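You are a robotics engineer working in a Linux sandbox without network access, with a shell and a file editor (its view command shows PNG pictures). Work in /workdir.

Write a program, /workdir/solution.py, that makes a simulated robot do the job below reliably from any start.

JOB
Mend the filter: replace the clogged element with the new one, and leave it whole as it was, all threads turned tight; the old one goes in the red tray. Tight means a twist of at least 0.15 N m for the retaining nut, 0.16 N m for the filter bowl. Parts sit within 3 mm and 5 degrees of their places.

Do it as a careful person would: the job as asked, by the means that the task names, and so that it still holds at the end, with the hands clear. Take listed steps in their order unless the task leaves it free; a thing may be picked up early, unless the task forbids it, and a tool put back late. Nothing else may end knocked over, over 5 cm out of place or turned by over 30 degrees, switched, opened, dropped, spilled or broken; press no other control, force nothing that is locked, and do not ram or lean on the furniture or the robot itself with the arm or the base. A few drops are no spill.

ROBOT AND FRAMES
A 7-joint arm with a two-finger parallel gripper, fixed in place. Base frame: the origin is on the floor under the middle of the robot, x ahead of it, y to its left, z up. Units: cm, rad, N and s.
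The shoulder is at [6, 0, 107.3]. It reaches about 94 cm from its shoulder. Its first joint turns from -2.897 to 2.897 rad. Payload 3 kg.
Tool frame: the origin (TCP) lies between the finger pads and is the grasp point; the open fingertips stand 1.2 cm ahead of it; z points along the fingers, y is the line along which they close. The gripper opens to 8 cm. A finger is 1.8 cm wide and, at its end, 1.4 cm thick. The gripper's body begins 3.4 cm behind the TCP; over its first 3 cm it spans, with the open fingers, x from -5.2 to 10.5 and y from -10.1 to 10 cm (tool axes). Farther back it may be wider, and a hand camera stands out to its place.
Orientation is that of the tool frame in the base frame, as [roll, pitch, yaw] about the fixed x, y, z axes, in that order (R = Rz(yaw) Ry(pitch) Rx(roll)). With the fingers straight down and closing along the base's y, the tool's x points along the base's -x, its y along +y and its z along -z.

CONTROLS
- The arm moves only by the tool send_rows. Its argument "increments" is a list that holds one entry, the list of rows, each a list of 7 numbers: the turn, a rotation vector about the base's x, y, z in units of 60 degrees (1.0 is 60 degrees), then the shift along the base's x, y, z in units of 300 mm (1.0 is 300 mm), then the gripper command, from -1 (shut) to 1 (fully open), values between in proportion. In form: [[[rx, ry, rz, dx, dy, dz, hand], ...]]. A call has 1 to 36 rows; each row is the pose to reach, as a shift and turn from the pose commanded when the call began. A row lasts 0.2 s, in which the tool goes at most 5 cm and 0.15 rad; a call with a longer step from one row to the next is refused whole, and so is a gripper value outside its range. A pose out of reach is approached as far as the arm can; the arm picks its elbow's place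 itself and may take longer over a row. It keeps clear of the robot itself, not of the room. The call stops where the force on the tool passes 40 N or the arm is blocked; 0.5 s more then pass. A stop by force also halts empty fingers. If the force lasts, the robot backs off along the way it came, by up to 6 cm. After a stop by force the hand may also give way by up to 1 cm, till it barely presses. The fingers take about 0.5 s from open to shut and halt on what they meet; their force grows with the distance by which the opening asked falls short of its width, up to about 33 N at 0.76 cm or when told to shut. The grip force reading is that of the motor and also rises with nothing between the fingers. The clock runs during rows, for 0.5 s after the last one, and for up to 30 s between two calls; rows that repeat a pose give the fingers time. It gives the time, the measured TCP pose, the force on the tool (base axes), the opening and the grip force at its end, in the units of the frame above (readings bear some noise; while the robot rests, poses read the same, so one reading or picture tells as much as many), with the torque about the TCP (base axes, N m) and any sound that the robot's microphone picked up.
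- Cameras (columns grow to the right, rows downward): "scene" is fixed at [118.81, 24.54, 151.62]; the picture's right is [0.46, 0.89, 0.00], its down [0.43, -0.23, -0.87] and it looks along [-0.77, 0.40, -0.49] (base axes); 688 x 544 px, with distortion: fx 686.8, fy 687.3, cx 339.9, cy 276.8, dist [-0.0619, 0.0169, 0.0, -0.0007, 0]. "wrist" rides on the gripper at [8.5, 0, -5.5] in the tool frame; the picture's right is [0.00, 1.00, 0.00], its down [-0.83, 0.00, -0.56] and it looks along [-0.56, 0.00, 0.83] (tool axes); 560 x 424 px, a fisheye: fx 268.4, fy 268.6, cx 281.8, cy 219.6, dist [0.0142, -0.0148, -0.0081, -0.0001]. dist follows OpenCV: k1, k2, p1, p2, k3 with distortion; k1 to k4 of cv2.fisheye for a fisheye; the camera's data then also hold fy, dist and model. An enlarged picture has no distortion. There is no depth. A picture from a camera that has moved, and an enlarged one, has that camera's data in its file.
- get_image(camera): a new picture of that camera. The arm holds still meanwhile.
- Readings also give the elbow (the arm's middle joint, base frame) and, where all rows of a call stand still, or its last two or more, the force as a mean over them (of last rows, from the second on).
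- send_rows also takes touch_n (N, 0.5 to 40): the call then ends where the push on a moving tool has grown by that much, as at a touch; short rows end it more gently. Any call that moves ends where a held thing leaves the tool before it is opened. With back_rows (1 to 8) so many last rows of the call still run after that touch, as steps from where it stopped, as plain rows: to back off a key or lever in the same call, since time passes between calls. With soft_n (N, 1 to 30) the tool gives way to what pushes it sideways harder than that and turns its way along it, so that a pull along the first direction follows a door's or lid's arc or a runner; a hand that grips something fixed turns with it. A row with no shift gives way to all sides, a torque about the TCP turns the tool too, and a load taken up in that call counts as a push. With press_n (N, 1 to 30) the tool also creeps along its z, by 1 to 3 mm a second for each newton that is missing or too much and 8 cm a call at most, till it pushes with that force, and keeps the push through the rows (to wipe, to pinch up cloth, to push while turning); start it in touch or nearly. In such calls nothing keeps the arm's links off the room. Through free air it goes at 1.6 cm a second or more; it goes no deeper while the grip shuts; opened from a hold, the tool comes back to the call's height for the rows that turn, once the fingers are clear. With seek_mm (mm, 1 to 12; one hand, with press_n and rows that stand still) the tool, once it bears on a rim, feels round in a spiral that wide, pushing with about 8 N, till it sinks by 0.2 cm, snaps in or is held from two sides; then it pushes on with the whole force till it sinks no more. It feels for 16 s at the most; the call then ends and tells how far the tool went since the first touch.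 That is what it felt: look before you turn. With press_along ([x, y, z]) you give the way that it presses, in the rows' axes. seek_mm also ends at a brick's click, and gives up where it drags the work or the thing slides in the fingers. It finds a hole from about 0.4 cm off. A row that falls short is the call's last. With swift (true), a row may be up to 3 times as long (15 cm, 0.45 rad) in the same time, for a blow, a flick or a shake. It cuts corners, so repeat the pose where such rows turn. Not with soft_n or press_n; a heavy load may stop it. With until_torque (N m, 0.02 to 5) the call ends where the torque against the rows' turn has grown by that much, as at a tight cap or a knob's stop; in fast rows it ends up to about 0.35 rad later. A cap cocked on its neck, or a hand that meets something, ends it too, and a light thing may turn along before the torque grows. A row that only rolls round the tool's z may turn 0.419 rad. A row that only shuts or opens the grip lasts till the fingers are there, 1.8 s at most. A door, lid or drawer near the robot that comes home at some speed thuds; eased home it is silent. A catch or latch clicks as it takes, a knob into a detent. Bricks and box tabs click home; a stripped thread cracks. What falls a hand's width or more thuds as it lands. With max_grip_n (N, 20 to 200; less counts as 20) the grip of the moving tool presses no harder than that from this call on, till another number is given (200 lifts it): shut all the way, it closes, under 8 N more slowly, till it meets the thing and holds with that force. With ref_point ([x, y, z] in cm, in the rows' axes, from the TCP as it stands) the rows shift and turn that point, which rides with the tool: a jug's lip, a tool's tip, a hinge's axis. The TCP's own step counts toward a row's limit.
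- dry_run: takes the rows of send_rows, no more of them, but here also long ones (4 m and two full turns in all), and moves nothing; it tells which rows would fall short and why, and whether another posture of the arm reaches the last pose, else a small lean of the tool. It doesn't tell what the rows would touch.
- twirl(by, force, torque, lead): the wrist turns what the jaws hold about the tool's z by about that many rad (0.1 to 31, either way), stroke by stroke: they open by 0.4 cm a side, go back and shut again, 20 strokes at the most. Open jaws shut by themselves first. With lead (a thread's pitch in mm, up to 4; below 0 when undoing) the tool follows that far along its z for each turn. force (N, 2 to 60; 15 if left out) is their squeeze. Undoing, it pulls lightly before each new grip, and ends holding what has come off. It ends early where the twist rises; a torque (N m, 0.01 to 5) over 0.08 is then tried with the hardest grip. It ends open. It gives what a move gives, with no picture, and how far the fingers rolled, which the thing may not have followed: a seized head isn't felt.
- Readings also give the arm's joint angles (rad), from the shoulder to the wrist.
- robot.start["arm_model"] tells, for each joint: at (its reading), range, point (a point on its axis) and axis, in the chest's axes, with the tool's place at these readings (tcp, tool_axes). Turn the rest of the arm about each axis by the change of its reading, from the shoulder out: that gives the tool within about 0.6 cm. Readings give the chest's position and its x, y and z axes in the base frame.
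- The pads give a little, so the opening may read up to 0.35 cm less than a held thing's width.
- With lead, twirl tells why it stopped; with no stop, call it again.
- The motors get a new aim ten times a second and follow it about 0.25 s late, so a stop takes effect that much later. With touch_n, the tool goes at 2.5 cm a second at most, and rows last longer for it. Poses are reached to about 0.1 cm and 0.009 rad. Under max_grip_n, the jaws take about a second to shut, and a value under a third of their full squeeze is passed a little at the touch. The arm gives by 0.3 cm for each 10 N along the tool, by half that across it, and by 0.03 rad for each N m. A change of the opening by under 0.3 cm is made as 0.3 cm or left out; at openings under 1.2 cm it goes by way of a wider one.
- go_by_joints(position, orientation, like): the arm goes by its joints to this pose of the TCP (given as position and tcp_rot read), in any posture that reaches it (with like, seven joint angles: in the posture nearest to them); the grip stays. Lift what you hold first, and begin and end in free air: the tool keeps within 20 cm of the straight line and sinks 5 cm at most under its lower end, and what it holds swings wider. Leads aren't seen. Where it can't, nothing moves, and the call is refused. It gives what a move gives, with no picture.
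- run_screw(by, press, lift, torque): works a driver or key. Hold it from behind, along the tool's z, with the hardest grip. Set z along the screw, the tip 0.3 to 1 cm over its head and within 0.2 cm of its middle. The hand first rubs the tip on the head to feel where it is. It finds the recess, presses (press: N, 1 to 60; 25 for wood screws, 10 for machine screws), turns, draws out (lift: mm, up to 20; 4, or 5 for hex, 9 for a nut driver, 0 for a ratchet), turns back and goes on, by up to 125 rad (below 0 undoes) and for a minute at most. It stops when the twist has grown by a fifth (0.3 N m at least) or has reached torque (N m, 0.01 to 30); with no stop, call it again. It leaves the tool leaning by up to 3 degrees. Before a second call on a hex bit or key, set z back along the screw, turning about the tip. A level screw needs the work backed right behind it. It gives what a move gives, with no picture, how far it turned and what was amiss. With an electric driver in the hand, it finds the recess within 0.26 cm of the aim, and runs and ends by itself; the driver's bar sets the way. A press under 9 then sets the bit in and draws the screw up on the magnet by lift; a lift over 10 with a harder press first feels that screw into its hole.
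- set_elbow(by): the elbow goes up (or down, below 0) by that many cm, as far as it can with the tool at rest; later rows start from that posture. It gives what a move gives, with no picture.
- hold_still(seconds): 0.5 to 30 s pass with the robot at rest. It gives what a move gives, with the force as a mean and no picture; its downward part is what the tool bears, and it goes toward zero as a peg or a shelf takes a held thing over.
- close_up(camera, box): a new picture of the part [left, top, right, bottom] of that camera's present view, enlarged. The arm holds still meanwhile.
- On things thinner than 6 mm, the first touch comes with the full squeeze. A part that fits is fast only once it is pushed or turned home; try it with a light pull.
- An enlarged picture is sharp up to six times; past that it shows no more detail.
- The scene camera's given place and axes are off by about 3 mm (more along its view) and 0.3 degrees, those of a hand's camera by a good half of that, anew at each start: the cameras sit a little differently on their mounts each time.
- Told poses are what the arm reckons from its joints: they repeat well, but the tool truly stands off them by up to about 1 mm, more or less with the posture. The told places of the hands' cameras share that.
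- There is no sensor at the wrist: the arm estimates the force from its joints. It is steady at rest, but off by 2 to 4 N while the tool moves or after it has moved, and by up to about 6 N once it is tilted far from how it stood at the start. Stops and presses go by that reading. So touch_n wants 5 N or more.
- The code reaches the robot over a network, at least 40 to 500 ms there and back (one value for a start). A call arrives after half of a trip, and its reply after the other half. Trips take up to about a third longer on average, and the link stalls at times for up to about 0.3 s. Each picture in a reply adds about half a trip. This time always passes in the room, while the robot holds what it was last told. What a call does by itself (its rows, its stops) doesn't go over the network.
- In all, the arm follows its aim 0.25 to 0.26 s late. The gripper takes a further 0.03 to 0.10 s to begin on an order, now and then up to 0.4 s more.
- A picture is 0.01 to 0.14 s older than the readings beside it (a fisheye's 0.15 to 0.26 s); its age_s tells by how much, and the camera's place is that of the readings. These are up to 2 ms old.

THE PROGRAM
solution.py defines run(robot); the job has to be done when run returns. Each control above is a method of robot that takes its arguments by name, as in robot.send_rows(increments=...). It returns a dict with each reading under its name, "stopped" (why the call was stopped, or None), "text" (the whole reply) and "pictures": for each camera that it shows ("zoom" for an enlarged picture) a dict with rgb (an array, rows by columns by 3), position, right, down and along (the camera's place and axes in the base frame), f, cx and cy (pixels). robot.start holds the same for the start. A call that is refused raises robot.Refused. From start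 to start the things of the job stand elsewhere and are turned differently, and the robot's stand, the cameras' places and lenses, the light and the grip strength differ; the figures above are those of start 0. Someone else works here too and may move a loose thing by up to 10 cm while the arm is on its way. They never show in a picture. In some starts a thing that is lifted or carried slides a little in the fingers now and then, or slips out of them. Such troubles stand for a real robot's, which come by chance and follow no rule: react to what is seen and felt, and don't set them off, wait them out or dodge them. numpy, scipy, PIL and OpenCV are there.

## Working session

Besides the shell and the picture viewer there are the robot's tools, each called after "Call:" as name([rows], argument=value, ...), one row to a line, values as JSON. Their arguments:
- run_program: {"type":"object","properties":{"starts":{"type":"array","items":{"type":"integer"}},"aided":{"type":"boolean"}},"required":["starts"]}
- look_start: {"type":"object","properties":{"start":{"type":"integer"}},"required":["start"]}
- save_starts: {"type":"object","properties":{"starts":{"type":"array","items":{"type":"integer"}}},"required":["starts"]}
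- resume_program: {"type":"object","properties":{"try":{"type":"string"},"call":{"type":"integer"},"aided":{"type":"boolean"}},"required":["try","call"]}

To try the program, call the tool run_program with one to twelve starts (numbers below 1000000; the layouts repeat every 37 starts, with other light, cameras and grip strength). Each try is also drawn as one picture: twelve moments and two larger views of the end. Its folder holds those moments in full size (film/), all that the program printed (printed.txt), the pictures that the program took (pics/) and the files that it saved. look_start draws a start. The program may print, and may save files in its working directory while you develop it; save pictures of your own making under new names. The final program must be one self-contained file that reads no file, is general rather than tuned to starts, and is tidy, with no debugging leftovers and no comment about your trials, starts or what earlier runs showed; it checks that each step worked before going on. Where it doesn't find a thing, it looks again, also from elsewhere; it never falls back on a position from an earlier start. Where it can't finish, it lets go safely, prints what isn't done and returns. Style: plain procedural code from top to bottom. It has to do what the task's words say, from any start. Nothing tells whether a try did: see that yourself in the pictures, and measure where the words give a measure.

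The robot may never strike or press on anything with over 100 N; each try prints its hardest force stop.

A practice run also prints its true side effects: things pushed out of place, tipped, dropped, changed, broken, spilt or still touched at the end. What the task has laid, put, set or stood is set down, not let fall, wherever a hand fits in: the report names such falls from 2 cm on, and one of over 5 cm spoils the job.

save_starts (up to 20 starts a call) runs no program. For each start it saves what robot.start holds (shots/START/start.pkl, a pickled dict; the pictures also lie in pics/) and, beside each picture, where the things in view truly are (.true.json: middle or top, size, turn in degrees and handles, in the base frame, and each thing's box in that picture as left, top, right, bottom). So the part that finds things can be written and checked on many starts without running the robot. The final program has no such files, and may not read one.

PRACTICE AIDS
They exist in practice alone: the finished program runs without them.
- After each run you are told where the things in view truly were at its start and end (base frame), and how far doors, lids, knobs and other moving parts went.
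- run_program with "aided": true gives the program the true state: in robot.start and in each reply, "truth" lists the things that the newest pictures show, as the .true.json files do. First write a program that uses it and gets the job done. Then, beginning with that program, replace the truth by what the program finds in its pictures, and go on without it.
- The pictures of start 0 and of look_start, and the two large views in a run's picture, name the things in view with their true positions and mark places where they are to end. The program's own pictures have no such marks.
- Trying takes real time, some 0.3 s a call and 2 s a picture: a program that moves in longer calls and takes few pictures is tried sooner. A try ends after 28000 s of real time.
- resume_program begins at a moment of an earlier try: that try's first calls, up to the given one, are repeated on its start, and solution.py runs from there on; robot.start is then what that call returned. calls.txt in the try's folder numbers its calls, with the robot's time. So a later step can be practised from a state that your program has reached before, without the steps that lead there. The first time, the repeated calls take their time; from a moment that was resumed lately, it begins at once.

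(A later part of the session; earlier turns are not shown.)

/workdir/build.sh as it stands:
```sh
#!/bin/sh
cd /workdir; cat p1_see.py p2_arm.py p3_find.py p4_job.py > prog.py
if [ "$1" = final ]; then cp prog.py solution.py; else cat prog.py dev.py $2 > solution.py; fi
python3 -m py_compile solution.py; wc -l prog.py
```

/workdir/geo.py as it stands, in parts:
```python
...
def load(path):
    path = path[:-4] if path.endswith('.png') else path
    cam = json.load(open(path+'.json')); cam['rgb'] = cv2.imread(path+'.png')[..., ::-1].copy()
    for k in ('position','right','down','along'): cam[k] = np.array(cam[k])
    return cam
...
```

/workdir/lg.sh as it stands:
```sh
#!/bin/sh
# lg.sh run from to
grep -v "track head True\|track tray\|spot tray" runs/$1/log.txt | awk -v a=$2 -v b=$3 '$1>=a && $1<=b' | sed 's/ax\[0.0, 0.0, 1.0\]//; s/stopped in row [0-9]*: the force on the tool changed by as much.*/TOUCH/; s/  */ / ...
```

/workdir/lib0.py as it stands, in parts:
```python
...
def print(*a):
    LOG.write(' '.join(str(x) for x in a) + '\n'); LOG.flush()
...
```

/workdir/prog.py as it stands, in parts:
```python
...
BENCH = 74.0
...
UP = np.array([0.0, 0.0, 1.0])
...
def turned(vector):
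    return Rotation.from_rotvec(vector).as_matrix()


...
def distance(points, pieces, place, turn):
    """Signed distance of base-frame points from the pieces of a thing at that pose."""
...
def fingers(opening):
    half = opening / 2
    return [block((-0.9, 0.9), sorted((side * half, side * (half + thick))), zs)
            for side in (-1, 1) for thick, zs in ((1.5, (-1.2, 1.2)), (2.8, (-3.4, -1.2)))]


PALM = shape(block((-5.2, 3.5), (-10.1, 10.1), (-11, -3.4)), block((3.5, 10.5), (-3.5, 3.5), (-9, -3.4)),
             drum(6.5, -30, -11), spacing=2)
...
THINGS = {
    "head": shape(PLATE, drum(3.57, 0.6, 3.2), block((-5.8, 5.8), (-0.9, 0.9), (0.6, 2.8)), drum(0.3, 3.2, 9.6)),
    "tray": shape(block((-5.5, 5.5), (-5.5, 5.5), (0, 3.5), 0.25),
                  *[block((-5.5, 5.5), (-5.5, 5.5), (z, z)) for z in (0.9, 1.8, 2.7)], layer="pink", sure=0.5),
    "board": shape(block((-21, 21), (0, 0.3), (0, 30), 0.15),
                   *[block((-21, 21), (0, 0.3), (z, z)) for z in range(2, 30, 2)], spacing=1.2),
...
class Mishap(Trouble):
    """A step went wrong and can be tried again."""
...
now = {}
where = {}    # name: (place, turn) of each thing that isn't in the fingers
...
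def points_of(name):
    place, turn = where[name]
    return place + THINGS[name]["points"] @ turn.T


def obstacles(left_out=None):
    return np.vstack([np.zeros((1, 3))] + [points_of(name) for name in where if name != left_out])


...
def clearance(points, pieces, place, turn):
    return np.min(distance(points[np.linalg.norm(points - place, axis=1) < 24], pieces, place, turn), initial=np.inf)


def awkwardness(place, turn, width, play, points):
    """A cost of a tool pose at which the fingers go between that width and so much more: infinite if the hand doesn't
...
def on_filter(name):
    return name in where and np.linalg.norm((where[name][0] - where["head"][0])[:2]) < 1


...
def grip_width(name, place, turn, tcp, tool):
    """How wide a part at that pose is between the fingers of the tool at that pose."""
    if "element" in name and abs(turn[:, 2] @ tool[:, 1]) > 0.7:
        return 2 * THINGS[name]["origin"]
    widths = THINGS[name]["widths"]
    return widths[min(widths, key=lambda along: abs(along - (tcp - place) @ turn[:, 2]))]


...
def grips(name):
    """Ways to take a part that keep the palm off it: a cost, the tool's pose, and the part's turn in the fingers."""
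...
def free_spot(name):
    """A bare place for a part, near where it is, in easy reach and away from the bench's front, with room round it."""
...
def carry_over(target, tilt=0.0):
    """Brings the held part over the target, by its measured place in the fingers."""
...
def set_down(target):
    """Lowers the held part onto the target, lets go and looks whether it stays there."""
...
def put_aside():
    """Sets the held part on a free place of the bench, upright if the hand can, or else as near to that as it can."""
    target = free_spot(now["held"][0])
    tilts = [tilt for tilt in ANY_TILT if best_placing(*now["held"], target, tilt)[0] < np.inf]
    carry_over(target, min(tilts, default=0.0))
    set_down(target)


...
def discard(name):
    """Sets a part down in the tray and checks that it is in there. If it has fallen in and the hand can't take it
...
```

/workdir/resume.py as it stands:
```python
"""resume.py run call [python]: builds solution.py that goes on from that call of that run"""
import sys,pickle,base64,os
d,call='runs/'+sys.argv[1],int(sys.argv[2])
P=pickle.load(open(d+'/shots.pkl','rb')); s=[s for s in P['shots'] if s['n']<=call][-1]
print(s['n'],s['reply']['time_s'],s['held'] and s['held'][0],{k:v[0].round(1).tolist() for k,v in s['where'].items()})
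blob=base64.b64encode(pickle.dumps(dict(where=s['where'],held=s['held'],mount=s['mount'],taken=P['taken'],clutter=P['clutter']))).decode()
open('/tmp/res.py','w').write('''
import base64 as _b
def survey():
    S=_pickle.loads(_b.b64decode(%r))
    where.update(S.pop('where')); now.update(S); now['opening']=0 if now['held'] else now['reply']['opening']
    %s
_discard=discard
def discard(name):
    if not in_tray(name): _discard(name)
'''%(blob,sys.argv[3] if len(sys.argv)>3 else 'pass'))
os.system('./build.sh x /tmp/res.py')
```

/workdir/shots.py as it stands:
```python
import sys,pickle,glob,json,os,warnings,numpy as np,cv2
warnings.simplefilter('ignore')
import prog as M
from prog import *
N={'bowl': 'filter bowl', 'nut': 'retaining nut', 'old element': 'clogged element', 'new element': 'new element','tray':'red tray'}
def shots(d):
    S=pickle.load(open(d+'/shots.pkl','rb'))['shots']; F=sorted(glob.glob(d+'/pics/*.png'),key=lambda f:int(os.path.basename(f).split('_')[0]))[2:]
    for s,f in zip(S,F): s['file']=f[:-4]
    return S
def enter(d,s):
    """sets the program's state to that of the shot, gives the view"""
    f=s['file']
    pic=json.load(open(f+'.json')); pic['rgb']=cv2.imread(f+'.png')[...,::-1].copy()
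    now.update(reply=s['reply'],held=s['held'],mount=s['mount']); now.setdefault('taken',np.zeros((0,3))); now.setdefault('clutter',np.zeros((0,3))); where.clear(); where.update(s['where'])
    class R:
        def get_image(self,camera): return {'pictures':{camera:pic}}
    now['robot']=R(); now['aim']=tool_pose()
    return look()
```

```bash
cd /workdir && ./lg.sh 040_start65 0 760 200 | head -24; cat > /tmp/t65.py <<'E'
import sys; sys.path.insert(0,'/workdir')
from shots import *
d='runs/040_start65'; P=pickle.load(open(d+'/shots.pkl','rb')); s=P['shots'][-1]
now.update(reply=s['reply'],held=None,taken=P['taken'],clutter=P['clutter'],barred=[]); where.update(s['where'])
print({k:(v[0].round(1),v[1][:,2].round(2)) for k,v in where.items()})
for name in ('new element','nut'):
    G=list(grips(name)); p=where[name][0]
    print(name,len(G))
    best={}
    for cost,tcp,turn,end in G:
        w=grip_width(name,p,end,tcp,turn)
        r={o:(round(clearance(points_of(o),PALM['pieces'],tcp,turn),1),round(clearance(points_of(o),fingers(w)+fingers(w+2.4),tcp,turn),2)) for o in where if o!=name}
        m=min(min(a-0.5,b-0.05) for a,b in r.values()); 
        key=(w,round(float(np.degrees(np.arctan2(turn[1,1],turn[0,1])))/15)*15%180)
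        if m>best.get(key,(-9,))[0]: best[key]=(m,{o:v for o,v in r.items() if v[0]<0.5 or v[1]<0.3},turn[:,2].round(2),round(tcp[2]+np.min(PALM["points"] @ turn[2]) - BENCH,1))
    for k,v in sorted(best.items()): print(k,v)
E
python3 /tmp/t65.py | sed 's/np.float64//g' | cut -c1-230
```

```text
 661.8 > take_off bowl
 661.8 > take_off nut
 661.8 > put_on new element
 661.8 > stand_up new element
 661.8 grip [17.3,80.58,78.48] ax[0.04,0.17,-0.98] roll -3.01 tilt 0.00
 667.2 track new element False 0.02 ([17.3,80.58,76.64] ax[-0.0,-0.0,1.0]) true [29.2,65.4,76.0] tilt 90 yaw -120.0
 667.2 ! reach_round Mishap("the new element isn't where it was")
 667.2 ! put_on Mishap("the new element isn't where it was")
 667.2 > recover
 670.2 > find new element [17.3,80.58,76.64]
 683.4 spot new element (0.75 [29.19,65.47,76.06] ax[-0.86,0.5,0.01]) true [29.2,65.4,76.0] tilt 90 yaw -120.0
 683.4 > find nut [28.15,63.68,75.01]
 710.6 spot nut (0.96 [28.14,62.35,74.98] ax[-0.0,0.0,1.0]) true [28.1,62.3,74.9] tilt 0 yaw 75.0
 710.6 > put_on new element
 710.6 > stand_up new element
 710.6 free spot new element [35.79,58.06,74.0]
 710.6 > make_room new element
 710.6 free spot nut [35.79,58.06,74.0]
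 710.6 ! stand_up Mishap('the hand had no room to take the new element')
 710.6 ! put_on Mishap('the hand had no room to take the new element')
 710.6 > recover
 718.2 > face [19.79,68.06,74.0]
 722.5 * go_by_joints (16.96 53.91 110.05) op 7.83 F (0.60 2.20 0.90) T -0.07 q3 0.2 q7 -0.0 el 139 
 722.5 > find new element [29.19,65.47,76.06]
{'head': (array([19.8, 68.1, 74. ]), array([0., 0., 1.])), 'board': (array([15.3, 92. , 74. ]), array([0.06, 0.47, 0.88])), 'new element': (array([29.2, 65.5, 76.1]), array([ 0.86, -0.51,  0.04])), 'bowl': (array([ 7.2, 65.1, 76.8
new element 925
(3.95, 45) ((-0.45999999999999996), {'head': ((0.5), (-0.07)), 'tray': ((3.0), (-0.41))}, array([ 0.24,  0.1 , -0.97]), (3.1))
(3.95, 60) ((-0.51), {'head': ((2.2), (-0.07)), 'nut': ((2.9), (-0.07)), 'tray': ((2.3), (-0.46))}, array([ 0.05,  0.26, -0.97]), (3.3))
(3.95, 75) ((-0.24), {'nut': ((4.0), (0.19)), 'tray': ((0.3), (-0.19)), 'old element': ((0.3), (1.77))}, array([ 0.28, -0.31, -0.91]), (2.0))
(5.2, 150) ((-0.9), {'head': ((-0.4), (-0.53)), 'old element': ((-0.3), (4.05))}, array([-0.09, -0.15, -0.98]), (5.1))
nut 324
(2.5, 0) ((-0.6900000000000001), {'new element': ((2.1), (-0.64))}, array([-0.  ,  0.34, -0.94]), (1.8))
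(2.5, 15) ((-0.75), {'new element': ((1.6), (-0.7))}, array([-0.04,  0.17, -0.98]), (3.6))
(2.5, 30) ((-0.63), {'new element': ((1.6), (-0.58)), 'tray': ((0.4), (0.56))}, array([-0.21,  0.37, -0.91]), (0.9))
(2.5, 45) ((-0.7), {'new element': ((0.6), (-0.6)), 'tray': ((0.8), (-0.2)), 'old element': ((-0.2), (3.9))}, array([ 0.18, -0.18, -0.97]), (4.1))
(2.5, 60) ((-0.66), {'new element': ((1.0), (-0.61)), 'tray': ((1.6), (-0.1)), 'old element': ((0.2), (3.98))}, array([ 0.15, -0.09, -0.98]), (4.6))
(2.5, 75) ((-0.6000000000000001), {'head': ((0.4), (2.18)), 'new element': ((1.0), (-0.55)), 'tray': ((1.9), (0.13))}, array([ 0.33, -0.09, -0.94]), (3.6))
(2.5, 90) ((-0.6100000000000001), {'new element': ((1.4), (-0.56))}, array([ 0.17,  0.  , -0.98]), (4.6))
(2.5, 105) ((-0.7100000000000001), {'new element': ((0.8), (-0.66)), 'tray': ((0.2), (0.8)), 'old element': ((-0.2), (6.32))}, array([-0.17, -0.04, -0.98]), (3.6))
(2.5, 120) ((-0.76), {'new element': ((1.0), (-0.71))}, array([-0.08, -0.04, -1.  ]), (5.0))
(2.5, 135) ((-0.8), {'head': ((-0.3), (0.22)), 'new element': ((0.3), (-0.54)), 'tray': ((0.1), (2.82))}, array([-0.24, -0.24, -0.94]), (3.6))
(2.5, 150) ((-0.8), {'head': ((-0.3), (0.19)), 'old element': ((-0.2), (7.8))}, array([ 0.,  0., -1.]), (5.4))
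(2.5, 165) ((-0.3), {'head': ((0.2), (0.25)), 'new element': ((1.8), (-0.25))}, array([ 0.04,  0.17, -0.98]), (4.6))
```

```bash
cd /workdir && cat > mc5.py <<'E'
"""share of elements lying against the tray or near the filter that have a grip, with and without the end grip"""
import sys,pickle,glob,collections
from shots import *
rng=np.random.default_rng(0); C=collections.Counter()
for d in sorted(glob.glob('runs/032_*')):
    P=pickle.load(open(d+'/shots.pkl','rb')); S=P['shots']
    for name in ('old element','new element'):
        s=[s for s in S if s['held'] and s['held'][0]==name][0]
        now.update(reply=s['reply'],held=None,taken=P['taken'],clutter=P['clutter'],barred=[])
        for kind in ('wall out','wall in','anywhere'):
          for k in range(4):
            where.clear(); where.update(s['where']); tp,tt=where['tray']
            for _ in range(200):
                if kind=='anywhere':
                    a=rng.uniform(0,6.3); p=where['head'][0]+rng.uniform(8,22)*np.array([np.cos(a),np.sin(a),0])+1.98*UP; R=turned(UP*rng.uniform(0,6.3))@turned([np.pi/2,0,0])
                    if distance(p+THINGS[name]['points']@R.T,THINGS['tray']['pieces'],tp,tt).min()<0: continue
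                else:
                    T=turned(UP*np.pi/2*rng.integers(4))@tt
                    p=tp+T@([7.5,rng.uniform(-5,5),1.98] if kind=='wall out' else [3.2,rng.uniform(-2.4,2.4),2.38]); R=T@turned([np.pi/2,0,0])
                pts=p+THINGS[name]['points']@R.T
                if all(distance(pts,THINGS[o]['pieces'],*where[o]).min()>0 for o in where if o not in (name,'tray')): break
            where[name]=(p,R); points=obstacles(name)
            ok={grip_width(name,p,g[3],g[1],g[2]) for g in grips(name) if awkwardness(g[1],g[2],grip_width(name,p,g[3],g[1],g[2]),2.4,points)<np.inf}
            C[kind,'across' if 3.95 in ok else 'ends only' if ok else 'none']+=1
for k in sorted(C): print(k,C[k])
E
timeout 550 python3 mc5.py; python3 resume.py 039_start54 146
```

```text
('anywhere', 'across') 65
('anywhere', 'ends only') 3
('anywhere', 'none') 28
('wall in', 'ends only') 3
('wall in', 'none') 93
('wall out', 'across') 12
('wall out', 'ends only') 52
('wall out', 'none') 32
1191 prog.py
135 493.0 None {'old element': [29.7, 68.0, 79.7], 'head': [29.7, 68.0, 74.0], 'board': [31.2, 82.3, 74.0], 'tray': [14.8, 70.0, 74.0], 'new element': [42.2, 63.6, 76.6], 'bowl': [40.1, 51.1, 76.9], 'nut': [20.1, 61.2, 74.9]}
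```

Call:
resume_program(try="039_start54", call=146, aided=true)

```text
start 54: the program ran to its end; ended at 1127 s after 239 calls; force stops 0; side effects: element old was dropped, not set down; picture: runs/041_start54/film.png
truly, at the start (base frame, cm): new element middle [42.2, 63.6, 76.6], turned -104.0 degrees; retaining nut middle [29.7, 68.0, 83.3], turned 0.0 degrees; filter bowl middle [29.7, 68.0, 82.7], turned 0.0 degrees; clogged element middle [29.7, 68.0, 79.8], turned 0.0 degrees; red tray top [14.7, 70.0, 74.4], turned 180.0 degrees; waste tray middle [14.7, 70.0, 75.7], turned 0.0 degrees
truly, at the end (base frame, cm): new element middle [29.7, 68.0, 79.8], turned -103.0 degrees; retaining nut middle [29.7, 68.0, 83.3], turned 19.0 degrees; filter bowl middle [29.7, 68.0, 82.7], turned -146.0 degrees; clogged element middle [11.7, 69.3, 76.3], turned -179.0 degrees; red tray top [14.7, 70.3, 74.4], turned -179.0 degrees; waste tray middle [14.7, 70.3, 75.7], turned 1.0 degrees; lens clip middle [-0.5, 57.0, 74.9], turned 0.0 degrees; long scan lens middle [-1.5, 64.5, 75.3], turned 0.0 degrees; clamp ring middle [4.0, 72.0, 74.4], turned 180.0 degrees; lens clip middle [-6.5, 57.0, 74.9], turned 0.0 degrees; rotor nut middle [4.0, 80.0, 74.8], turned 0.0 degrees; polygon mirror middle [-4.5, 72.0, 74.6], turned 0.0 degrees; beam sensor middle [-4.5, 80.0, 75.5], turned 0.0 degrees; leaflet middle [31.5, 91.6, 87.3], turned -2.0 degrees
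truly, parts that move: air supply lever turns from 0 (shut) to 90 (open) degrees: 0 at the start, 0 to 0 on the way, 0 at the end
Trying again, as the old element isn't to be seen on the filter.
The filter is mended: new element in, nut and bowl tight, old element in the tray.
```

```bash
cd /workdir && cat > ends.py <<'E'

_laid = set(); _force = set()
_pick = pick
def pick(name, target, tilts=(0.0,)):
    if "element" in name and name not in _laid:
        _laid.add(name)
        if on_filter(name):
            _pick(name, free_spot(name)); put_aside()
        _pick(name, free_spot(name), [1.6]); spot = free_spot(name); carry_over(spot, 1.6); set_down(spot)
        _force.add(name); raise Mishap("it was laid down for practice")
    r = _pick(name, target, tilts); _force.discard(name); return r
_grips = grips
def grips(name):
    for g in _grips(name):
        if name not in _force or abs(g[3][:, 2] @ g[2][:, 1]) > 0.7: yield g
E
./build.sh x ends.py
```

```text
1191 prog.py
```

Call:
run_program(starts=[65,97,3,12], aided=true)

```text
start 65: the program ran to its end; ended at 1163 s after 436 calls; force stops 0; side effects: none; picture: runs/042_start65/film.png
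truly, at the start (base frame, cm): new element middle [17.3, 80.5, 76.6], turned 83.0 degrees; retaining nut middle [19.7, 68.0, 83.3], turned 0.0 degrees; filter bowl middle [19.7, 68.0, 82.7], turned 0.0 degrees; clogged element middle [19.7, 68.0, 79.8], turned 0.0 degrees; red tray top [36.1, 70.0, 74.4], turned -120.0 degrees; lens clip middle [-10.5, 57.0, 74.9], turned 0.0 degrees; lens clip middle [-16.5, 57.0, 74.9], turned 0.0 degrees; long scan lens middle [-11.5, 64.5, 75.3], turned 0.0 degrees; clamp ring middle [-6.0, 72.0, 74.4], turned 180.0 degrees
truly, at the end (base frame, cm): new element middle [19.7, 68.0, 79.8], turned 8.0 degrees; retaining nut middle [19.7, 68.0, 83.3], turned -78.0 degrees; filter bowl middle [19.7, 68.0, 82.7], turned 111.0 degrees; clogged element middle [36.1, 69.9, 77.0], turned -31.0 degrees; red tray top [36.1, 70.0, 74.4], turned -120.0 degrees; waste tray middle [36.1, 70.0, 75.7], turned 60.0 degrees; hose plug middle [53.3, 61.4, 74.7], turned -88.0 degrees; air supply lever middle [51.2, 79.0, 81.7], turned to 0.0 degrees (shut 0.0, open 90.0); hose plug middle [55.7, 57.5, 74.7], turned -88.0 degrees; hose plug middle [53.3, 69.2, 74.7], turned -88.0 degrees; hose plug middle [55.7, 65.3, 74.7], turned -88.0 degrees; hose plug middle [55.7, 73.1, 74.7], turned -88.0 degrees
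truly, parts that move: air supply lever turns from 0 (shut) to 90 (open) degrees: 0 at the start, 0 to 0 on the way, 0 at the end
Trying again, as the hand had no room to take the old element.
Trying again, as the hand had no room to take the new element.
The filter is mended: new element in, nut and bowl tight, old element in the tray.

start 97: the program ran to its end; ended at 1261 s after 443 calls; force stops 0; side effects: none; picture: runs/042_start97/film.png
truly, at the start (base frame, cm): new element middle [56.0, 63.2, 76.6], turned 109.0 degrees; retaining nut middle [29.7, 73.0, 83.3], turned 0.0 degrees; filter bowl middle [29.7, 73.0, 82.7], turned 0.0 degrees; clogged element middle [29.7, 73.0, 79.8], turned 0.0 degrees; red tray top [14.7, 75.0, 74.4], turned 180.0 degrees
truly, at the end (base frame, cm): new element middle [29.7, 73.0, 79.8], turned 139.0 degrees; retaining nut middle [29.7, 73.0, 83.3], turned -170.0 degrees; filter bowl middle [29.7, 73.0, 82.7], turned 12.0 degrees; clogged element middle [14.9, 75.0, 77.0], turned 60.0 degrees; red tray top [14.7, 75.0, 74.4], turned 180.0 degrees; lens clip middle [-0.5, 62.0, 74.9], turned 0.0 degrees; waste tray middle [14.7, 75.0, 75.7], turned 0.0 degrees; long scan lens middle [-1.5, 69.5, 75.3], turned 0.0 degrees; clamp ring middle [4.0, 77.0, 74.4], turned 180.0 degrees; lens clip middle [-6.5, 62.0, 74.9], turned 0.0 degrees; polygon mirror middle [-4.5, 77.0, 74.6], turned 0.0 degrees; rotor nut middle [4.0, 85.0, 74.8], turned 0.0 degrees; beam sensor middle [-4.5, 85.0, 75.5], turned 0.0 degrees
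truly, parts that move: air supply lever turns from 0 (shut) to 90 (open) degrees: 0 at the start, 0 to 0 on the way, 0 at the end
Trying again, as the hand had no room to take the old element.
Trying again, as the hand had no room to take the new element.
The filter is mended: new element in, nut and bowl tight, old element in the tray.

start 3: the program ran to its end; ended at 1086 s after 387 calls; force stops 0; side effects: none; picture: runs/042_start3/film.png
truly, at the start (base frame, cm): new element middle [40.7, 58.5, 76.6], turned -15.0 degrees; retaining nut middle [24.7, 68.0, 83.3], turned 0.0 degrees; filter bowl middle [24.7, 68.0, 82.7], turned 0.0 degrees; clogged element middle [24.7, 68.0, 79.8], turned 0.0 degrees; red tray top [9.7, 70.0, 74.4], turned 180.0 degrees; lens clip middle [-11.5, 57.0, 74.9], turned 0.0 degrees; lens clip middle [-5.5, 57.0, 74.9], turned 0.0 degrees; long scan lens middle [-6.5, 64.5, 75.3], turned 0.0 degrees; polygon mirror middle [-9.5, 72.0, 74.6], turned 0.0 degrees
truly, at the end (base frame, cm): new element middle [24.8, 68.0, 79.8], turned 14.0 degrees; retaining nut middle [24.7, 68.0, 83.3], turned 12.0 degrees; filter bowl middle [24.7, 68.0, 82.7], turned 36.0 degrees; clogged element middle [9.8, 70.0, 77.0], turned -30.0 degrees; red tray top [9.7, 70.0, 74.4], turned 180.0 degrees; waste tray middle [9.7, 70.0, 75.7], turned 0.0 degrees; lens clip middle [-5.5, 57.0, 74.9], turned 0.0 degrees; long scan lens middle [-6.5, 64.5, 75.3], turned 0.0 degrees; clamp ring middle [-1.0, 72.0, 74.4], turned 180.0 degrees; rotor nut middle [-1.0, 80.0, 74.8], turned 0.0 degrees; lens clip middle [-11.5, 57.0, 74.9], turned 0.0 degrees; polygon mirror middle [-9.5, 72.0, 74.6], turned 0.0 degrees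; beam sensor middle [-9.5, 80.0, 75.5], turned 0.0 degrees
truly, parts that move: air supply lever turns from 0 (shut) to 90 (open) degrees: 0 at the start, 0 to 0 on the way, 0 at the end
Trying again, as the hand had no room to take the new element.
The filter is mended: new element in, nut and bowl tight, old element in the tray.

start 12: the program ran to its end; ended at 1030 s after 387 calls; force stops 0; side effects: none; picture: runs/042_start12/film.png
truly, at the start (base frame, cm): new element middle [25.0, 62.8, 76.6], turned -146.0 degrees; retaining nut middle [24.7, 73.0, 83.3], turned 0.0 degrees; filter bowl middle [24.7, 73.0, 82.7], turned 0.0 degrees; clogged element middle [24.7, 73.0, 79.8], turned 0.0 degrees; red tray top [9.7, 75.0, 74.4], turned 180.0 degrees
truly, at the end (base frame, cm): new element middle [24.7, 73.0, 79.8], turned -162.0 degrees; retaining nut middle [24.7, 73.0, 83.3], turned -4.0 degrees; filter bowl middle [24.7, 73.0, 82.7], turned 10.0 degrees; clogged element middle [9.8, 75.1, 77.0], turned -13.0 degrees; red tray top [9.7, 75.0, 74.4], turned 180.0 degrees; waste tray middle [9.7, 75.0, 75.7], turned 0.0 degrees; lens clip middle [-5.5, 62.0, 74.9], turned 0.0 degrees; long scan lens middle [-6.5, 69.5, 75.3], turned 0.0 degrees; clamp ring middle [-1.0, 77.0, 74.4], turned 180.0 degrees; lens clip middle [-11.5, 62.0, 74.9], turned 0.0 degrees; polygon mirror middle [-9.5, 77.0, 74.6], turned 0.0 degrees; rotor nut middle [-1.0, 85.0, 74.8], turned 0.0 degrees; beam sensor middle [-9.5, 85.0, 75.5], turned 0.0 degrees
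truly, parts that move: air supply lever turns from 0 (shut) to 90 (open) degrees: 0 at the start, 0 to 0 on the way, 0 at the end
Trying again, as the hand had no room to take the new element.
The filter is mended: new element in, nut and bowl tight, old element in the tray.
```

```bash
cd /workdir && sed -i 's/_pick(name, free_spot(name), \[1.6\]); spot = free_spot(name); carry_over(spot, 1.6); set_down(spot)/_pick(name, free_spot(name), [0.85]); spot = free_spot(name); carry_over(spot, 0.85); set_down(spot)/; s/_force.add(name); raise/_force.update([name] * int(tilt_of(name) > 1)); raise/' ends.py && cat ends.py && ./build.sh x ends.py
```

```text
_laid = set(); _force = set()
_pick = pick
def pick(name, target, tilts=(0.0,)):
    if "element" in name and name not in _laid:
        _laid.add(name)
        if on_filter(name):
            _pick(name, free_spot(name)); put_aside()
        _pick(name, free_spot(name), [0.85]); spot = free_spot(name); carry_over(spot, 0.85); set_down(spot)
        _force.update([name] * int(tilt_of(name) > 1)); raise Mishap("it was laid down for practice")
    r = _pick(name, target, tilts); _force.discard(name); return r
_grips = grips
def grips(name):
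    for g in _grips(name):
        if name not in _force or abs(g[3][:, 2] @ g[2][:, 1]) > 0.7: yield g
1191 prog.py
```

Call:
run_program(starts=[65,3,12], aided=true)

```text
start 65: the program ran to its end; ended at 1466 s after 555 calls; force stops 0; side effects: none; picture: runs/043_start65/film.png
truly, at the start (base frame, cm): new element middle [17.3, 80.5, 76.6], turned 83.0 degrees; retaining nut middle [19.7, 68.0, 83.3], turned 0.0 degrees; filter bowl middle [19.7, 68.0, 82.7], turned 0.0 degrees; clogged element middle [19.7, 68.0, 79.8], turned 0.0 degrees; red tray top [36.1, 70.0, 74.4], turned -120.0 degrees; lens clip middle [-10.5, 57.0, 74.9], turned 0.0 degrees; lens clip middle [-16.5, 57.0, 74.9], turned 0.0 degrees; long scan lens middle [-11.5, 64.5, 75.3], turned 0.0 degrees; clamp ring middle [-6.0, 72.0, 74.4], turned 180.0 degrees
truly, at the end (base frame, cm): new element middle [19.7, 68.0, 79.8], turned 78.0 degrees; retaining nut middle [19.7, 68.0, 83.3], turned 58.0 degrees; filter bowl middle [19.7, 68.0, 82.7], turned 15.0 degrees; clogged element middle [36.1, 70.0, 76.4], turned 0.0 degrees; red tray top [36.1, 70.0, 74.4], turned -120.0 degrees; waste tray middle [36.1, 70.0, 75.7], turned 60.0 degrees; hose plug middle [53.3, 61.4, 74.7], turned -88.0 degrees; air supply lever middle [51.2, 79.0, 81.7], turned to 0.0 degrees (shut 0.0, open 90.0); hose plug middle [55.7, 57.5, 74.7], turned -88.0 degrees; hose plug middle [53.3, 69.2, 74.7], turned -88.0 degrees; hose plug middle [55.7, 65.3, 74.7], turned -88.0 degrees; hose plug middle [55.7, 73.1, 74.7], turned -88.0 degrees
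truly, parts that move: air supply lever turns from 0 (shut) to 90 (open) degrees: 0 at the start, 0 to 0 on the way, 0 at the end
Trying again, as it was laid down for practice.
Trying again, as it was laid down for practice.
Trying again, as the bowl isn't where it was.
Trying again, as the hand had no room to take the new element.
The filter is mended: new element in, nut and bowl tight, old element in the tray.

start 3: the program ran to its end; ended at 1123 s after 449 calls; force stops 0; side effects: none; picture: runs/043_start3/film.png
truly, at the start (base frame, cm): new element middle [40.7, 58.5, 76.6], turned -15.0 degrees; retaining nut middle [24.7, 68.0, 83.3], turned 0.0 degrees; filter bowl middle [24.7, 68.0, 82.7], turned 0.0 degrees; clogged element middle [24.7, 68.0, 79.8], turned 0.0 degrees; red tray top [9.7, 70.0, 74.4], turned 180.0 degrees; lens clip middle [-11.5, 57.0, 74.9], turned 0.0 degrees; lens clip middle [-5.5, 57.0, 74.9], turned 0.0 degrees; long scan lens middle [-6.5, 64.5, 75.3], turned 0.0 degrees; polygon mirror middle [-9.5, 72.0, 74.6], turned 0.0 degrees
truly, at the end (base frame, cm): new element middle [36.8, 58.5, 76.0], turned 130.0 degrees; retaining nut middle [10.7, 58.0, 74.9], turned 127.0 degrees; filter bowl middle [44.7, 65.0, 79.5], turned -25.0 degrees; clogged element middle [8.9, 69.7, 76.4], turned 30.0 degrees; red tray top [9.7, 70.0, 74.4], turned 180.0 degrees; hose plug middle [58.3, 61.4, 74.7], turned -88.0 degrees; hose plug middle [60.7, 57.5, 74.7], turned -88.0 degrees; air supply lever middle [56.2, 79.0, 81.7], turned to 0.0 degrees (shut 0.0, open 90.0); hose plug middle [60.7, 65.3, 74.7], turned -88.0 degrees; hose plug middle [58.3, 69.2, 74.7], turned -88.0 degrees; hose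 plug middle [60.7, 73.1, 74.7], turned -88.0 degrees; waste tray middle [9.7, 70.0, 75.7], turned 0.0 degrees
truly, parts that move: air supply lever turns from 0 (shut) to 90 (open) degrees: 0 at the start, 0 to 0 on the way, 0 at the end
Trying again, as it was laid down for practice.
Trying again, as it was laid down for practice.
Trying again, as the hand had no room to take the new element.
Trying again, as the hand had no room to take the new element.
Trying again, as the hand had no room to take the new element.
Trying again, as the hand had no room to take the new element.
Trying again, as the hand had no room to take the new element.
Stopped, as the hand had no room to take the new element. Not done: put the new element on; screw the nut tight; screw the bowl tight; check that the old element is still in the tray.

start 12: the program ran to its end; ended at 861 s after 353 calls; force stops 0; side effects: used tray was pushed out of place; used tray was dropped, not set down; picture: runs/043_start12/film.png
truly, at the start (base frame, cm): new element middle [25.0, 62.8, 76.6], turned -146.0 degrees; retaining nut middle [24.7, 73.0, 83.3], turned 0.0 degrees; filter bowl middle [24.7, 73.0, 82.7], turned 0.0 degrees; clogged element middle [24.7, 73.0, 79.8], turned 0.0 degrees; red tray top [9.7, 75.0, 74.4], turned 180.0 degrees
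truly, at the end (base frame, cm): new element middle [19.8, 61.1, 76.0], turned -11.0 degrees; retaining nut middle [10.7, 63.0, 74.9], turned 107.0 degrees; filter bowl middle [40.7, 67.0, 79.5], turned 9.0 degrees; clogged element middle [15.6, 81.8, 76.3], turned -91.0 degrees; red tray top [13.0, 79.2, 74.4], turned -90.0 degrees; lens clip middle [-5.5, 62.0, 74.9], turned 0.0 degrees; long scan lens middle [-6.5, 69.5, 75.3], turned 0.0 degrees; lens clip middle [-11.5, 62.0, 74.9], turned 0.0 degrees; clamp ring middle [-1.0, 77.0, 74.4], turned 180.0 degrees; waste tray middle [13.0, 79.2, 75.7], turned 90.0 degrees; polygon mirror middle [-9.5, 77.0, 74.6], turned 0.0 degrees; rotor nut middle [-1.0, 85.0, 74.8], turned 0.0 degrees; beam sensor middle [-9.5, 85.0, 75.5], turned 0.0 degrees
truly, parts that move: air supply lever turns from 0 (shut) to 90 (open) degrees: 0 at the start, 0 to 0 on the way, 0 at the end
Trying again, as it was laid down for practice.
Trying again, as it was laid down for practice.
Trying again, as the hand has no room to put the old element down.
Trying again, as the hand has no room to put the old element down.
Trying again, as something is in the way of the old element.
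Trying again, as something is in the way of the old element.
Trying again, as something is in the way of the old element.
Trying again, as something is in the way of the old element.
Trying again, as something is in the way of the old element.
Stopped, as something is in the way of the old element. Not done: put the old element in the tray; put the new element on; screw the nut tight; screw the bowl tight; check that the old element is still in the tray.
```

```bash
cd /workdir && n=$(grep -n "laid down" runs/043_start12/log.txt | head -1 | cut -d: -f1); t=$(sed -n ${n}p runs/043_start12/log.txt | awk '{print $1}'); ./lg.sh 043_start12 $t 790 200 | head -64; grep "spot tray" runs/043_start12/log.txt | cut -c1-150
```

```text
 497.6 spot old element (0.93 [32.54,61.04,76.0] ax[-0.01,-1.0,-0.0]) true [32.5,61.0,76.0] tilt 90 yaw 179.0
 497.6 ! discard Mishap('it was laid down for practice')
 497.6 > recover
 506.5 > find old element [32.54,61.04,76.0]
 516.6 spot old element (0.92 [32.55,61.04,75.98] ax[0.01,1.0,0.01]) true [32.5,61.0,76.0] tilt 90 yaw 179.0
 516.6 > find new element [24.98,62.91,76.67]
 534.3 spot new element (0.82 [25.04,62.83,76.5] ax[-0.01,0.01,1.0]) true [25.0,62.8,76.6] tilt 0 yaw -146.0
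 534.3 > discard old element
 534.3 > make_room old element
 534.3 free spot new element [19.69,63.08,74.0]
 534.3 grip [25.01,62.85,78.34] ax[0.04,-0.17,-0.98] roll -0.53 tilt 0.00
 534.3 free spot new element [19.69,63.08,74.0]
 534.3 free spot new element [19.69,63.08,74.0]
 534.3 grip [25.01,62.85,78.47] ax[-0.0,0.42,-0.91] roll -0.37 tilt 0.85
 548.4 track new element True 0.74 ([25.13,62.88,76.5] ax[-0.01,0.01,1.0]) true [25.0,62.8,76.6] tilt 0 yaw -146.0
 552.0 track new element True 0.83 ([25.0,63.0,76.5] ax[-0.01,0.01,1.0]) true [25.0,62.8,76.6] tilt 0 yaw -146.0
 555.3 track new element True 0.87 ([25.06,62.99,76.5] ax[-0.01,0.01,1.0]) true [25.0,62.8,76.6] tilt 0 yaw -146.0
 558.4 reached new element [25.07,63.03,78.47]
 561.6 hold None 3.90 33.60
 561.6 free spot new element [19.69,63.08,74.0]
 569.6 held new element ([0.86,0.01,1.59] ax[-0.43,0.0,-0.9]) score 0.71 ([19.71,63.03,84.13] ax[-0.2,-0.73,0.66]) true [19.7,63.0,84.1] tilt 48 yaw 9.0
 577.6 * send_rows (19.32 61.73 78.36) op 3.90 F (-0.10 -1.40 3.40) T -0.05 q3 0.5 q7 -2.1 el 125 TOUCH
 577.6 lower gap 0.05
 579.9 > find new element [19.69,63.08,74.0]
 592.7 spot new element (0.79 [19.83,61.12,76.01] ax[-0.19,-0.98,-0.0]) true [19.8,61.1,76.0] tilt 90 yaw -11.0
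 592.7 ! make_room Mishap('it was laid down for practice')
 592.7 ! discard Mishap('it was laid down for practice')
 592.7 > recover
 610.6 > face [24.69,73.08,74.0]
 613.3 * go_by_joints (19.65 53.30 110.00) op 6.92 F (-0.20 -0.30 0.90) T 0.01 q3 0.2 q7 -0.0 el 139 
 613.3 > find new element [19.83,61.12,76.01]
 625.4 spot new element (0.78 [19.78,61.12,76.0] ax[-0.18,-0.98,0.0]) true [19.8,61.1,76.0] tilt 90 yaw -11.0
 625.4 > discard old element
 625.4 grip [32.55,61.04,76.62] ax[0.17,-0.0,-0.98] roll 1.23 tilt 1.57
 650.8 track old element True 0.91 ([32.49,61.05,75.98] ax[0.01,1.0,0.01]) true [32.5,61.0,76.0] tilt 90 yaw 179.0
 654.9 track old element True 0.86 ([32.55,61.04,75.98] ax[0.01,1.0,0.01]) true [32.5,61.0,76.0] tilt 90 yaw 179.0
 658.1 track old element True 0.74 ([32.6,61.04,75.98] ax[0.01,1.0,0.01]) true [32.5,61.0,76.0] tilt 90 yaw 179.0
 661.5 reached old element [32.63,61.05,76.63]
 664.9 hold None 5.17 34.40
 673.1 held old element ([0.31,0.01,0.68] ax[-0.0,1.0,-0.01]) score 0.85 ([9.84,75.03,81.64] ax[-0.01,-1.0,0.01]) true [10.1,75.0,81.7] tilt 90 yaw -1.0
 677.6 held old element ([0.41,0.01,0.63] ax[-0.0,1.0,-0.01]) score 0.81 ([12.82,74.98,79.34] ax[-0.71,-0.71,0.0]) true [12.9,74.9,79.4] tilt 90 yaw -45.0
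 678.7 > find tray [12.78,75.03,74.4]
 702.1 held old element ([0.42,-0.01,0.59] ax[-0.0,1.0,-0.01]) score 0.81 ([9.82,75.11,80.34] ax[-0.01,-1.0,0.01]) true [9.9,75.0,80.3] tilt 90 yaw 0.0
 705.4 held old element ([0.41,-0.0,0.59] ax[-0.0,1.0,-0.01]) score 0.77 ([9.81,75.03,77.43] ax[-0.0,-1.0,0.01]) true [9.9,75.0,77.4] tilt 90 yaw 0.0
 707.4 ! discard Mishap('the hand has no room to put the old element down')
 707.4 > recover
 707.4 > put_aside
 707.4 free spot old element [6.69,75.08,74.0]
 710.3 held old element ([0.44,0.02,0.59] ax[-0.0,1.0,-0.01]) score 0.60 ([6.68,75.02,79.43] ax[-0.26,-0.97,0.01]) true [6.8,75.0,79.4] tilt 90 yaw -15.0
 715.5 * send_rows (6.29 75.30 77.01) op 5.17 F (0.60 -0.10 2.10) T 0.21 q3 0.4 q7 -1.1 el 114 TOUCH
 715.5 lower gap 0.42
 717.8 > find old element [6.69,75.08,74.0]
 731.8 spot old element (0.59 [6.82,75.05,76.24] ax[-0.27,-0.96,0.01]) true [6.9,75.0,76.4] tilt 90 yaw -15.0
 749.0 spot old element (0.61 [6.81,75.06,76.28] ax[-0.27,-0.96,0.01]) true [6.9,75.0,76.4] tilt 90 yaw -15.0
 749.0 > discard old element
 749.0 grip [6.44,73.71,76.49] ax[0.07,0.25,-0.97] roll 0.30 tilt 1.57
 762.2 track old element True 0.59 ([6.91,75.19,76.28] ax[-0.27,-0.96,0.01]) true [6.9,75.0,76.4] tilt 90 yaw -15.0
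 766.1 track old element True 0.53 ([6.88,75.2,76.28] ax[-0.27,-0.96,0.01]) true [6.9,75.0,76.4] tilt 90 yaw -15.0
 769.3 track old element True 0.58 ([6.93,75.28,76.28] ax[-0.28,-0.96,0.01]) true [6.9,75.0,76.4] tilt 90 yaw -15.0
 772.9 reached old element [6.48,73.91,76.43]
 785.3 hold None 4.21 34.00
 785.3 ! discard Mishap('the hand has no room to put the old element down')
 785.3 > recover
 785.3 > put_aside
  39.5  spot tray (0.74 [9.66, 75.12, 74.0] ax[0.0, 0.0, 1.0]) true [9.7, 75.0, 74.4] tilt None yaw 180.0
 675.2  spot tray (0.48 [12.78, 75.03, 74.0] ax[0.0, 0.0, 1.0]) true [9.7, 75.0, 74.4] tilt None yaw 180.0
 678.7  spot tray (0.09 [14.07, 70.7, 74.0] ax[0.0, 0.0, 1.0]) true [10.0, 75.1, 74.4] tilt None yaw 179.0
 694.8   spot tray (0.83 [9.91, 75.1, 74.0] ax[0.0, 0.0, 1.0]) true [10.0, 75.1, 74.4] tilt None yaw 179.0
 707.4  spot tray (0.43 [20.69, 74.22, 74.0] ax[0.0, 0.0, 1.0]) true [10.0, 75.1, 74.4] tilt None yaw 179.0
```

```bash
cd /workdir && n=$(grep -n "laid down" runs/043_start3/log.txt | head -1 | cut -d: -f1); t=$(sed -n ${n}p runs/043_start3/log.txt | awk '{print $1}'); ./lg.sh 043_start3 $t 900 200 | grep -v "track" | head -60
```

```text
 535.6 spot old element (0.89 [32.02,56.33,75.96] ax[-0.26,-0.97,-0.01]) true [32.0,56.3,76.0] tilt 90 yaw 165.0
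 535.6 ! discard Mishap('it was laid down for practice')
 535.6 > recover
 545.6 > find old element [32.02,56.33,75.96]
 557.1 spot old element (0.91 [32.05,56.33,75.95] ax[0.26,0.97,0.01]) true [32.0,56.3,76.0] tilt 90 yaw 165.0
 557.1 > find new element [40.66,58.59,76.6]
 577.0 spot new element (0.78 [40.73,58.57,76.54] ax[0.01,0.0,1.0]) true [40.7,58.5,76.6] tilt 0 yaw -15.0
 577.0 > discard old element
 577.0 grip [32.05,56.33,76.68] ax[0.33,-0.09,-0.94] roll -1.62 tilt 1.57
 598.8 reached old element [32.03,56.29,76.63]
 602.6 hold None 5.18 30.60
 609.7 held old element ([-0.21,-0.02,0.79] ax[0.01,-1.0,-0.01]) score 0.80 ([9.63,70.02,81.4] ax[0.49,-0.87,0.01]) true [9.6,70.0,81.5] tilt 90 yaw 30.0
 618.7 * send_rows (9.54 70.07 77.07) op 5.18 F (-0.70 0.80 0.50) T 0.18 q3 0.5 q7 1.3 el 119 TOUCH
 618.7 lower gap -0.13
 621.4 > find old element [9.85,70.01,74.4]
 635.7 spot old element (0.70 [8.87,69.74,76.36] ax[0.5,-0.86,-0.01]) true [8.9,69.7,76.4] tilt 90 yaw 30.0
 635.7 > put_on new element
 635.7 > stand_up new element
 635.7 free spot new element [39.73,58.07,74.0]
 635.7 grip [40.74,58.58,78.47] ax[-0.09,0.33,-0.94] roll -0.91 tilt 0.85
 663.8 reached new element [40.7,58.63,78.47]
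 667.3 hold None 3.96 29.90
 667.3 free spot new element [39.73,58.07,74.0]
 673.7 held new element ([0.75,-0.03,1.75] ax[-0.34,-0.0,-0.94]) score 0.75 ([39.71,58.1,79.3] ax[-0.53,-0.53,0.66]) true [39.7,58.1,79.3] tilt 49 yaw 114.0
 678.3 * send_rows (38.71 57.04 78.37) op 3.96 F (-1.60 -0.60 1.70) T 0.14 q3 0.5 q7 -1.6 el 124 TOUCH
 678.3 lower gap 0.01
 681.0 > find new element [39.73,58.07,74.0]
 695.4 spot new element (0.74 [36.85,58.53,75.98] ax[-0.77,-0.64,0.0]) true [36.8,58.5,76.0] tilt 90 yaw 130.0
 695.4 ! put_on Mishap('it was laid down for practice')
 695.4 > recover
 713.8 > find new element [36.85,58.53,75.98]
 725.5 spot new element (0.74 [36.84,58.59,75.99] ax[-0.76,-0.65,-0.01]) true [36.8,58.5,76.0] tilt 90 yaw 130.0
 725.5 > put_on new element
 725.5 > stand_up new element
 725.5 free spot new element [36.73,58.07,74.0]
 725.5 > make_room new element
 725.5 free spot bowl [41.73,67.07,74.0]
 725.5 grip [38.79,68.04,84.51] ax[0.0,0.0,-1.0] roll -0.71 tilt 0.00
 725.5 free spot bowl [41.73,67.07,74.0]
 725.5 grip [38.79,68.04,84.51] ax[0.0,0.0,-1.0] roll -0.71 tilt 0.00
 755.5 reached bowl [38.77,68.02,84.46]
 758.8 hold None 3.30 29.20
 758.8 > put_aside
 758.8 free spot bowl [41.73,67.07,74.0]
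 761.9 held bowl ([-0.06,-0.01,5.03] ax[0.0,0.0,-1.0]) score 0.78 ([41.71,67.15,80.9] ax[-0.0,0.0,1.0]) true [41.7,67.1,81.0] tilt 0 yaw 20.0
 768.0 * send_rows (41.76 67.06 84.46) op 3.30 F (-1.80 0.10 0.30) T 0.11 q3 0.4 q7 -0.3 el 118 TOUCH
 768.0 lower gap -0.07
 770.7 ! stand_up Mishap('the hand had no room to take the new element')
 770.7 ! put_on Mishap('the hand had no room to take the new element')
 770.7 > recover
 773.8 > find bowl [41.83,67.01,79.5]
 789.6 spot bowl (0.74 [41.73,67.02,79.44] ax[0.0,0.01,1.0]) true [41.8,67.0,79.5] tilt 0 yaw 20.0
 789.6 > put_on new element
 789.6 > stand_up new element
 789.6 free spot new element [36.73,58.07,74.0]
 789.6 > make_room new element
 789.6 free spot bowl [43.73,65.07,74.0]
 789.6 grip [41.74,67.05,84.44] ax[0.0,0.0,-1.0] roll -0.75 tilt 0.00
 789.6 free spot bowl [43.73,65.07,74.0]
 789.6 grip [41.74,67.05,84.44] ax[0.0,0.0,-1.0] roll -0.75 tilt 0.00
```

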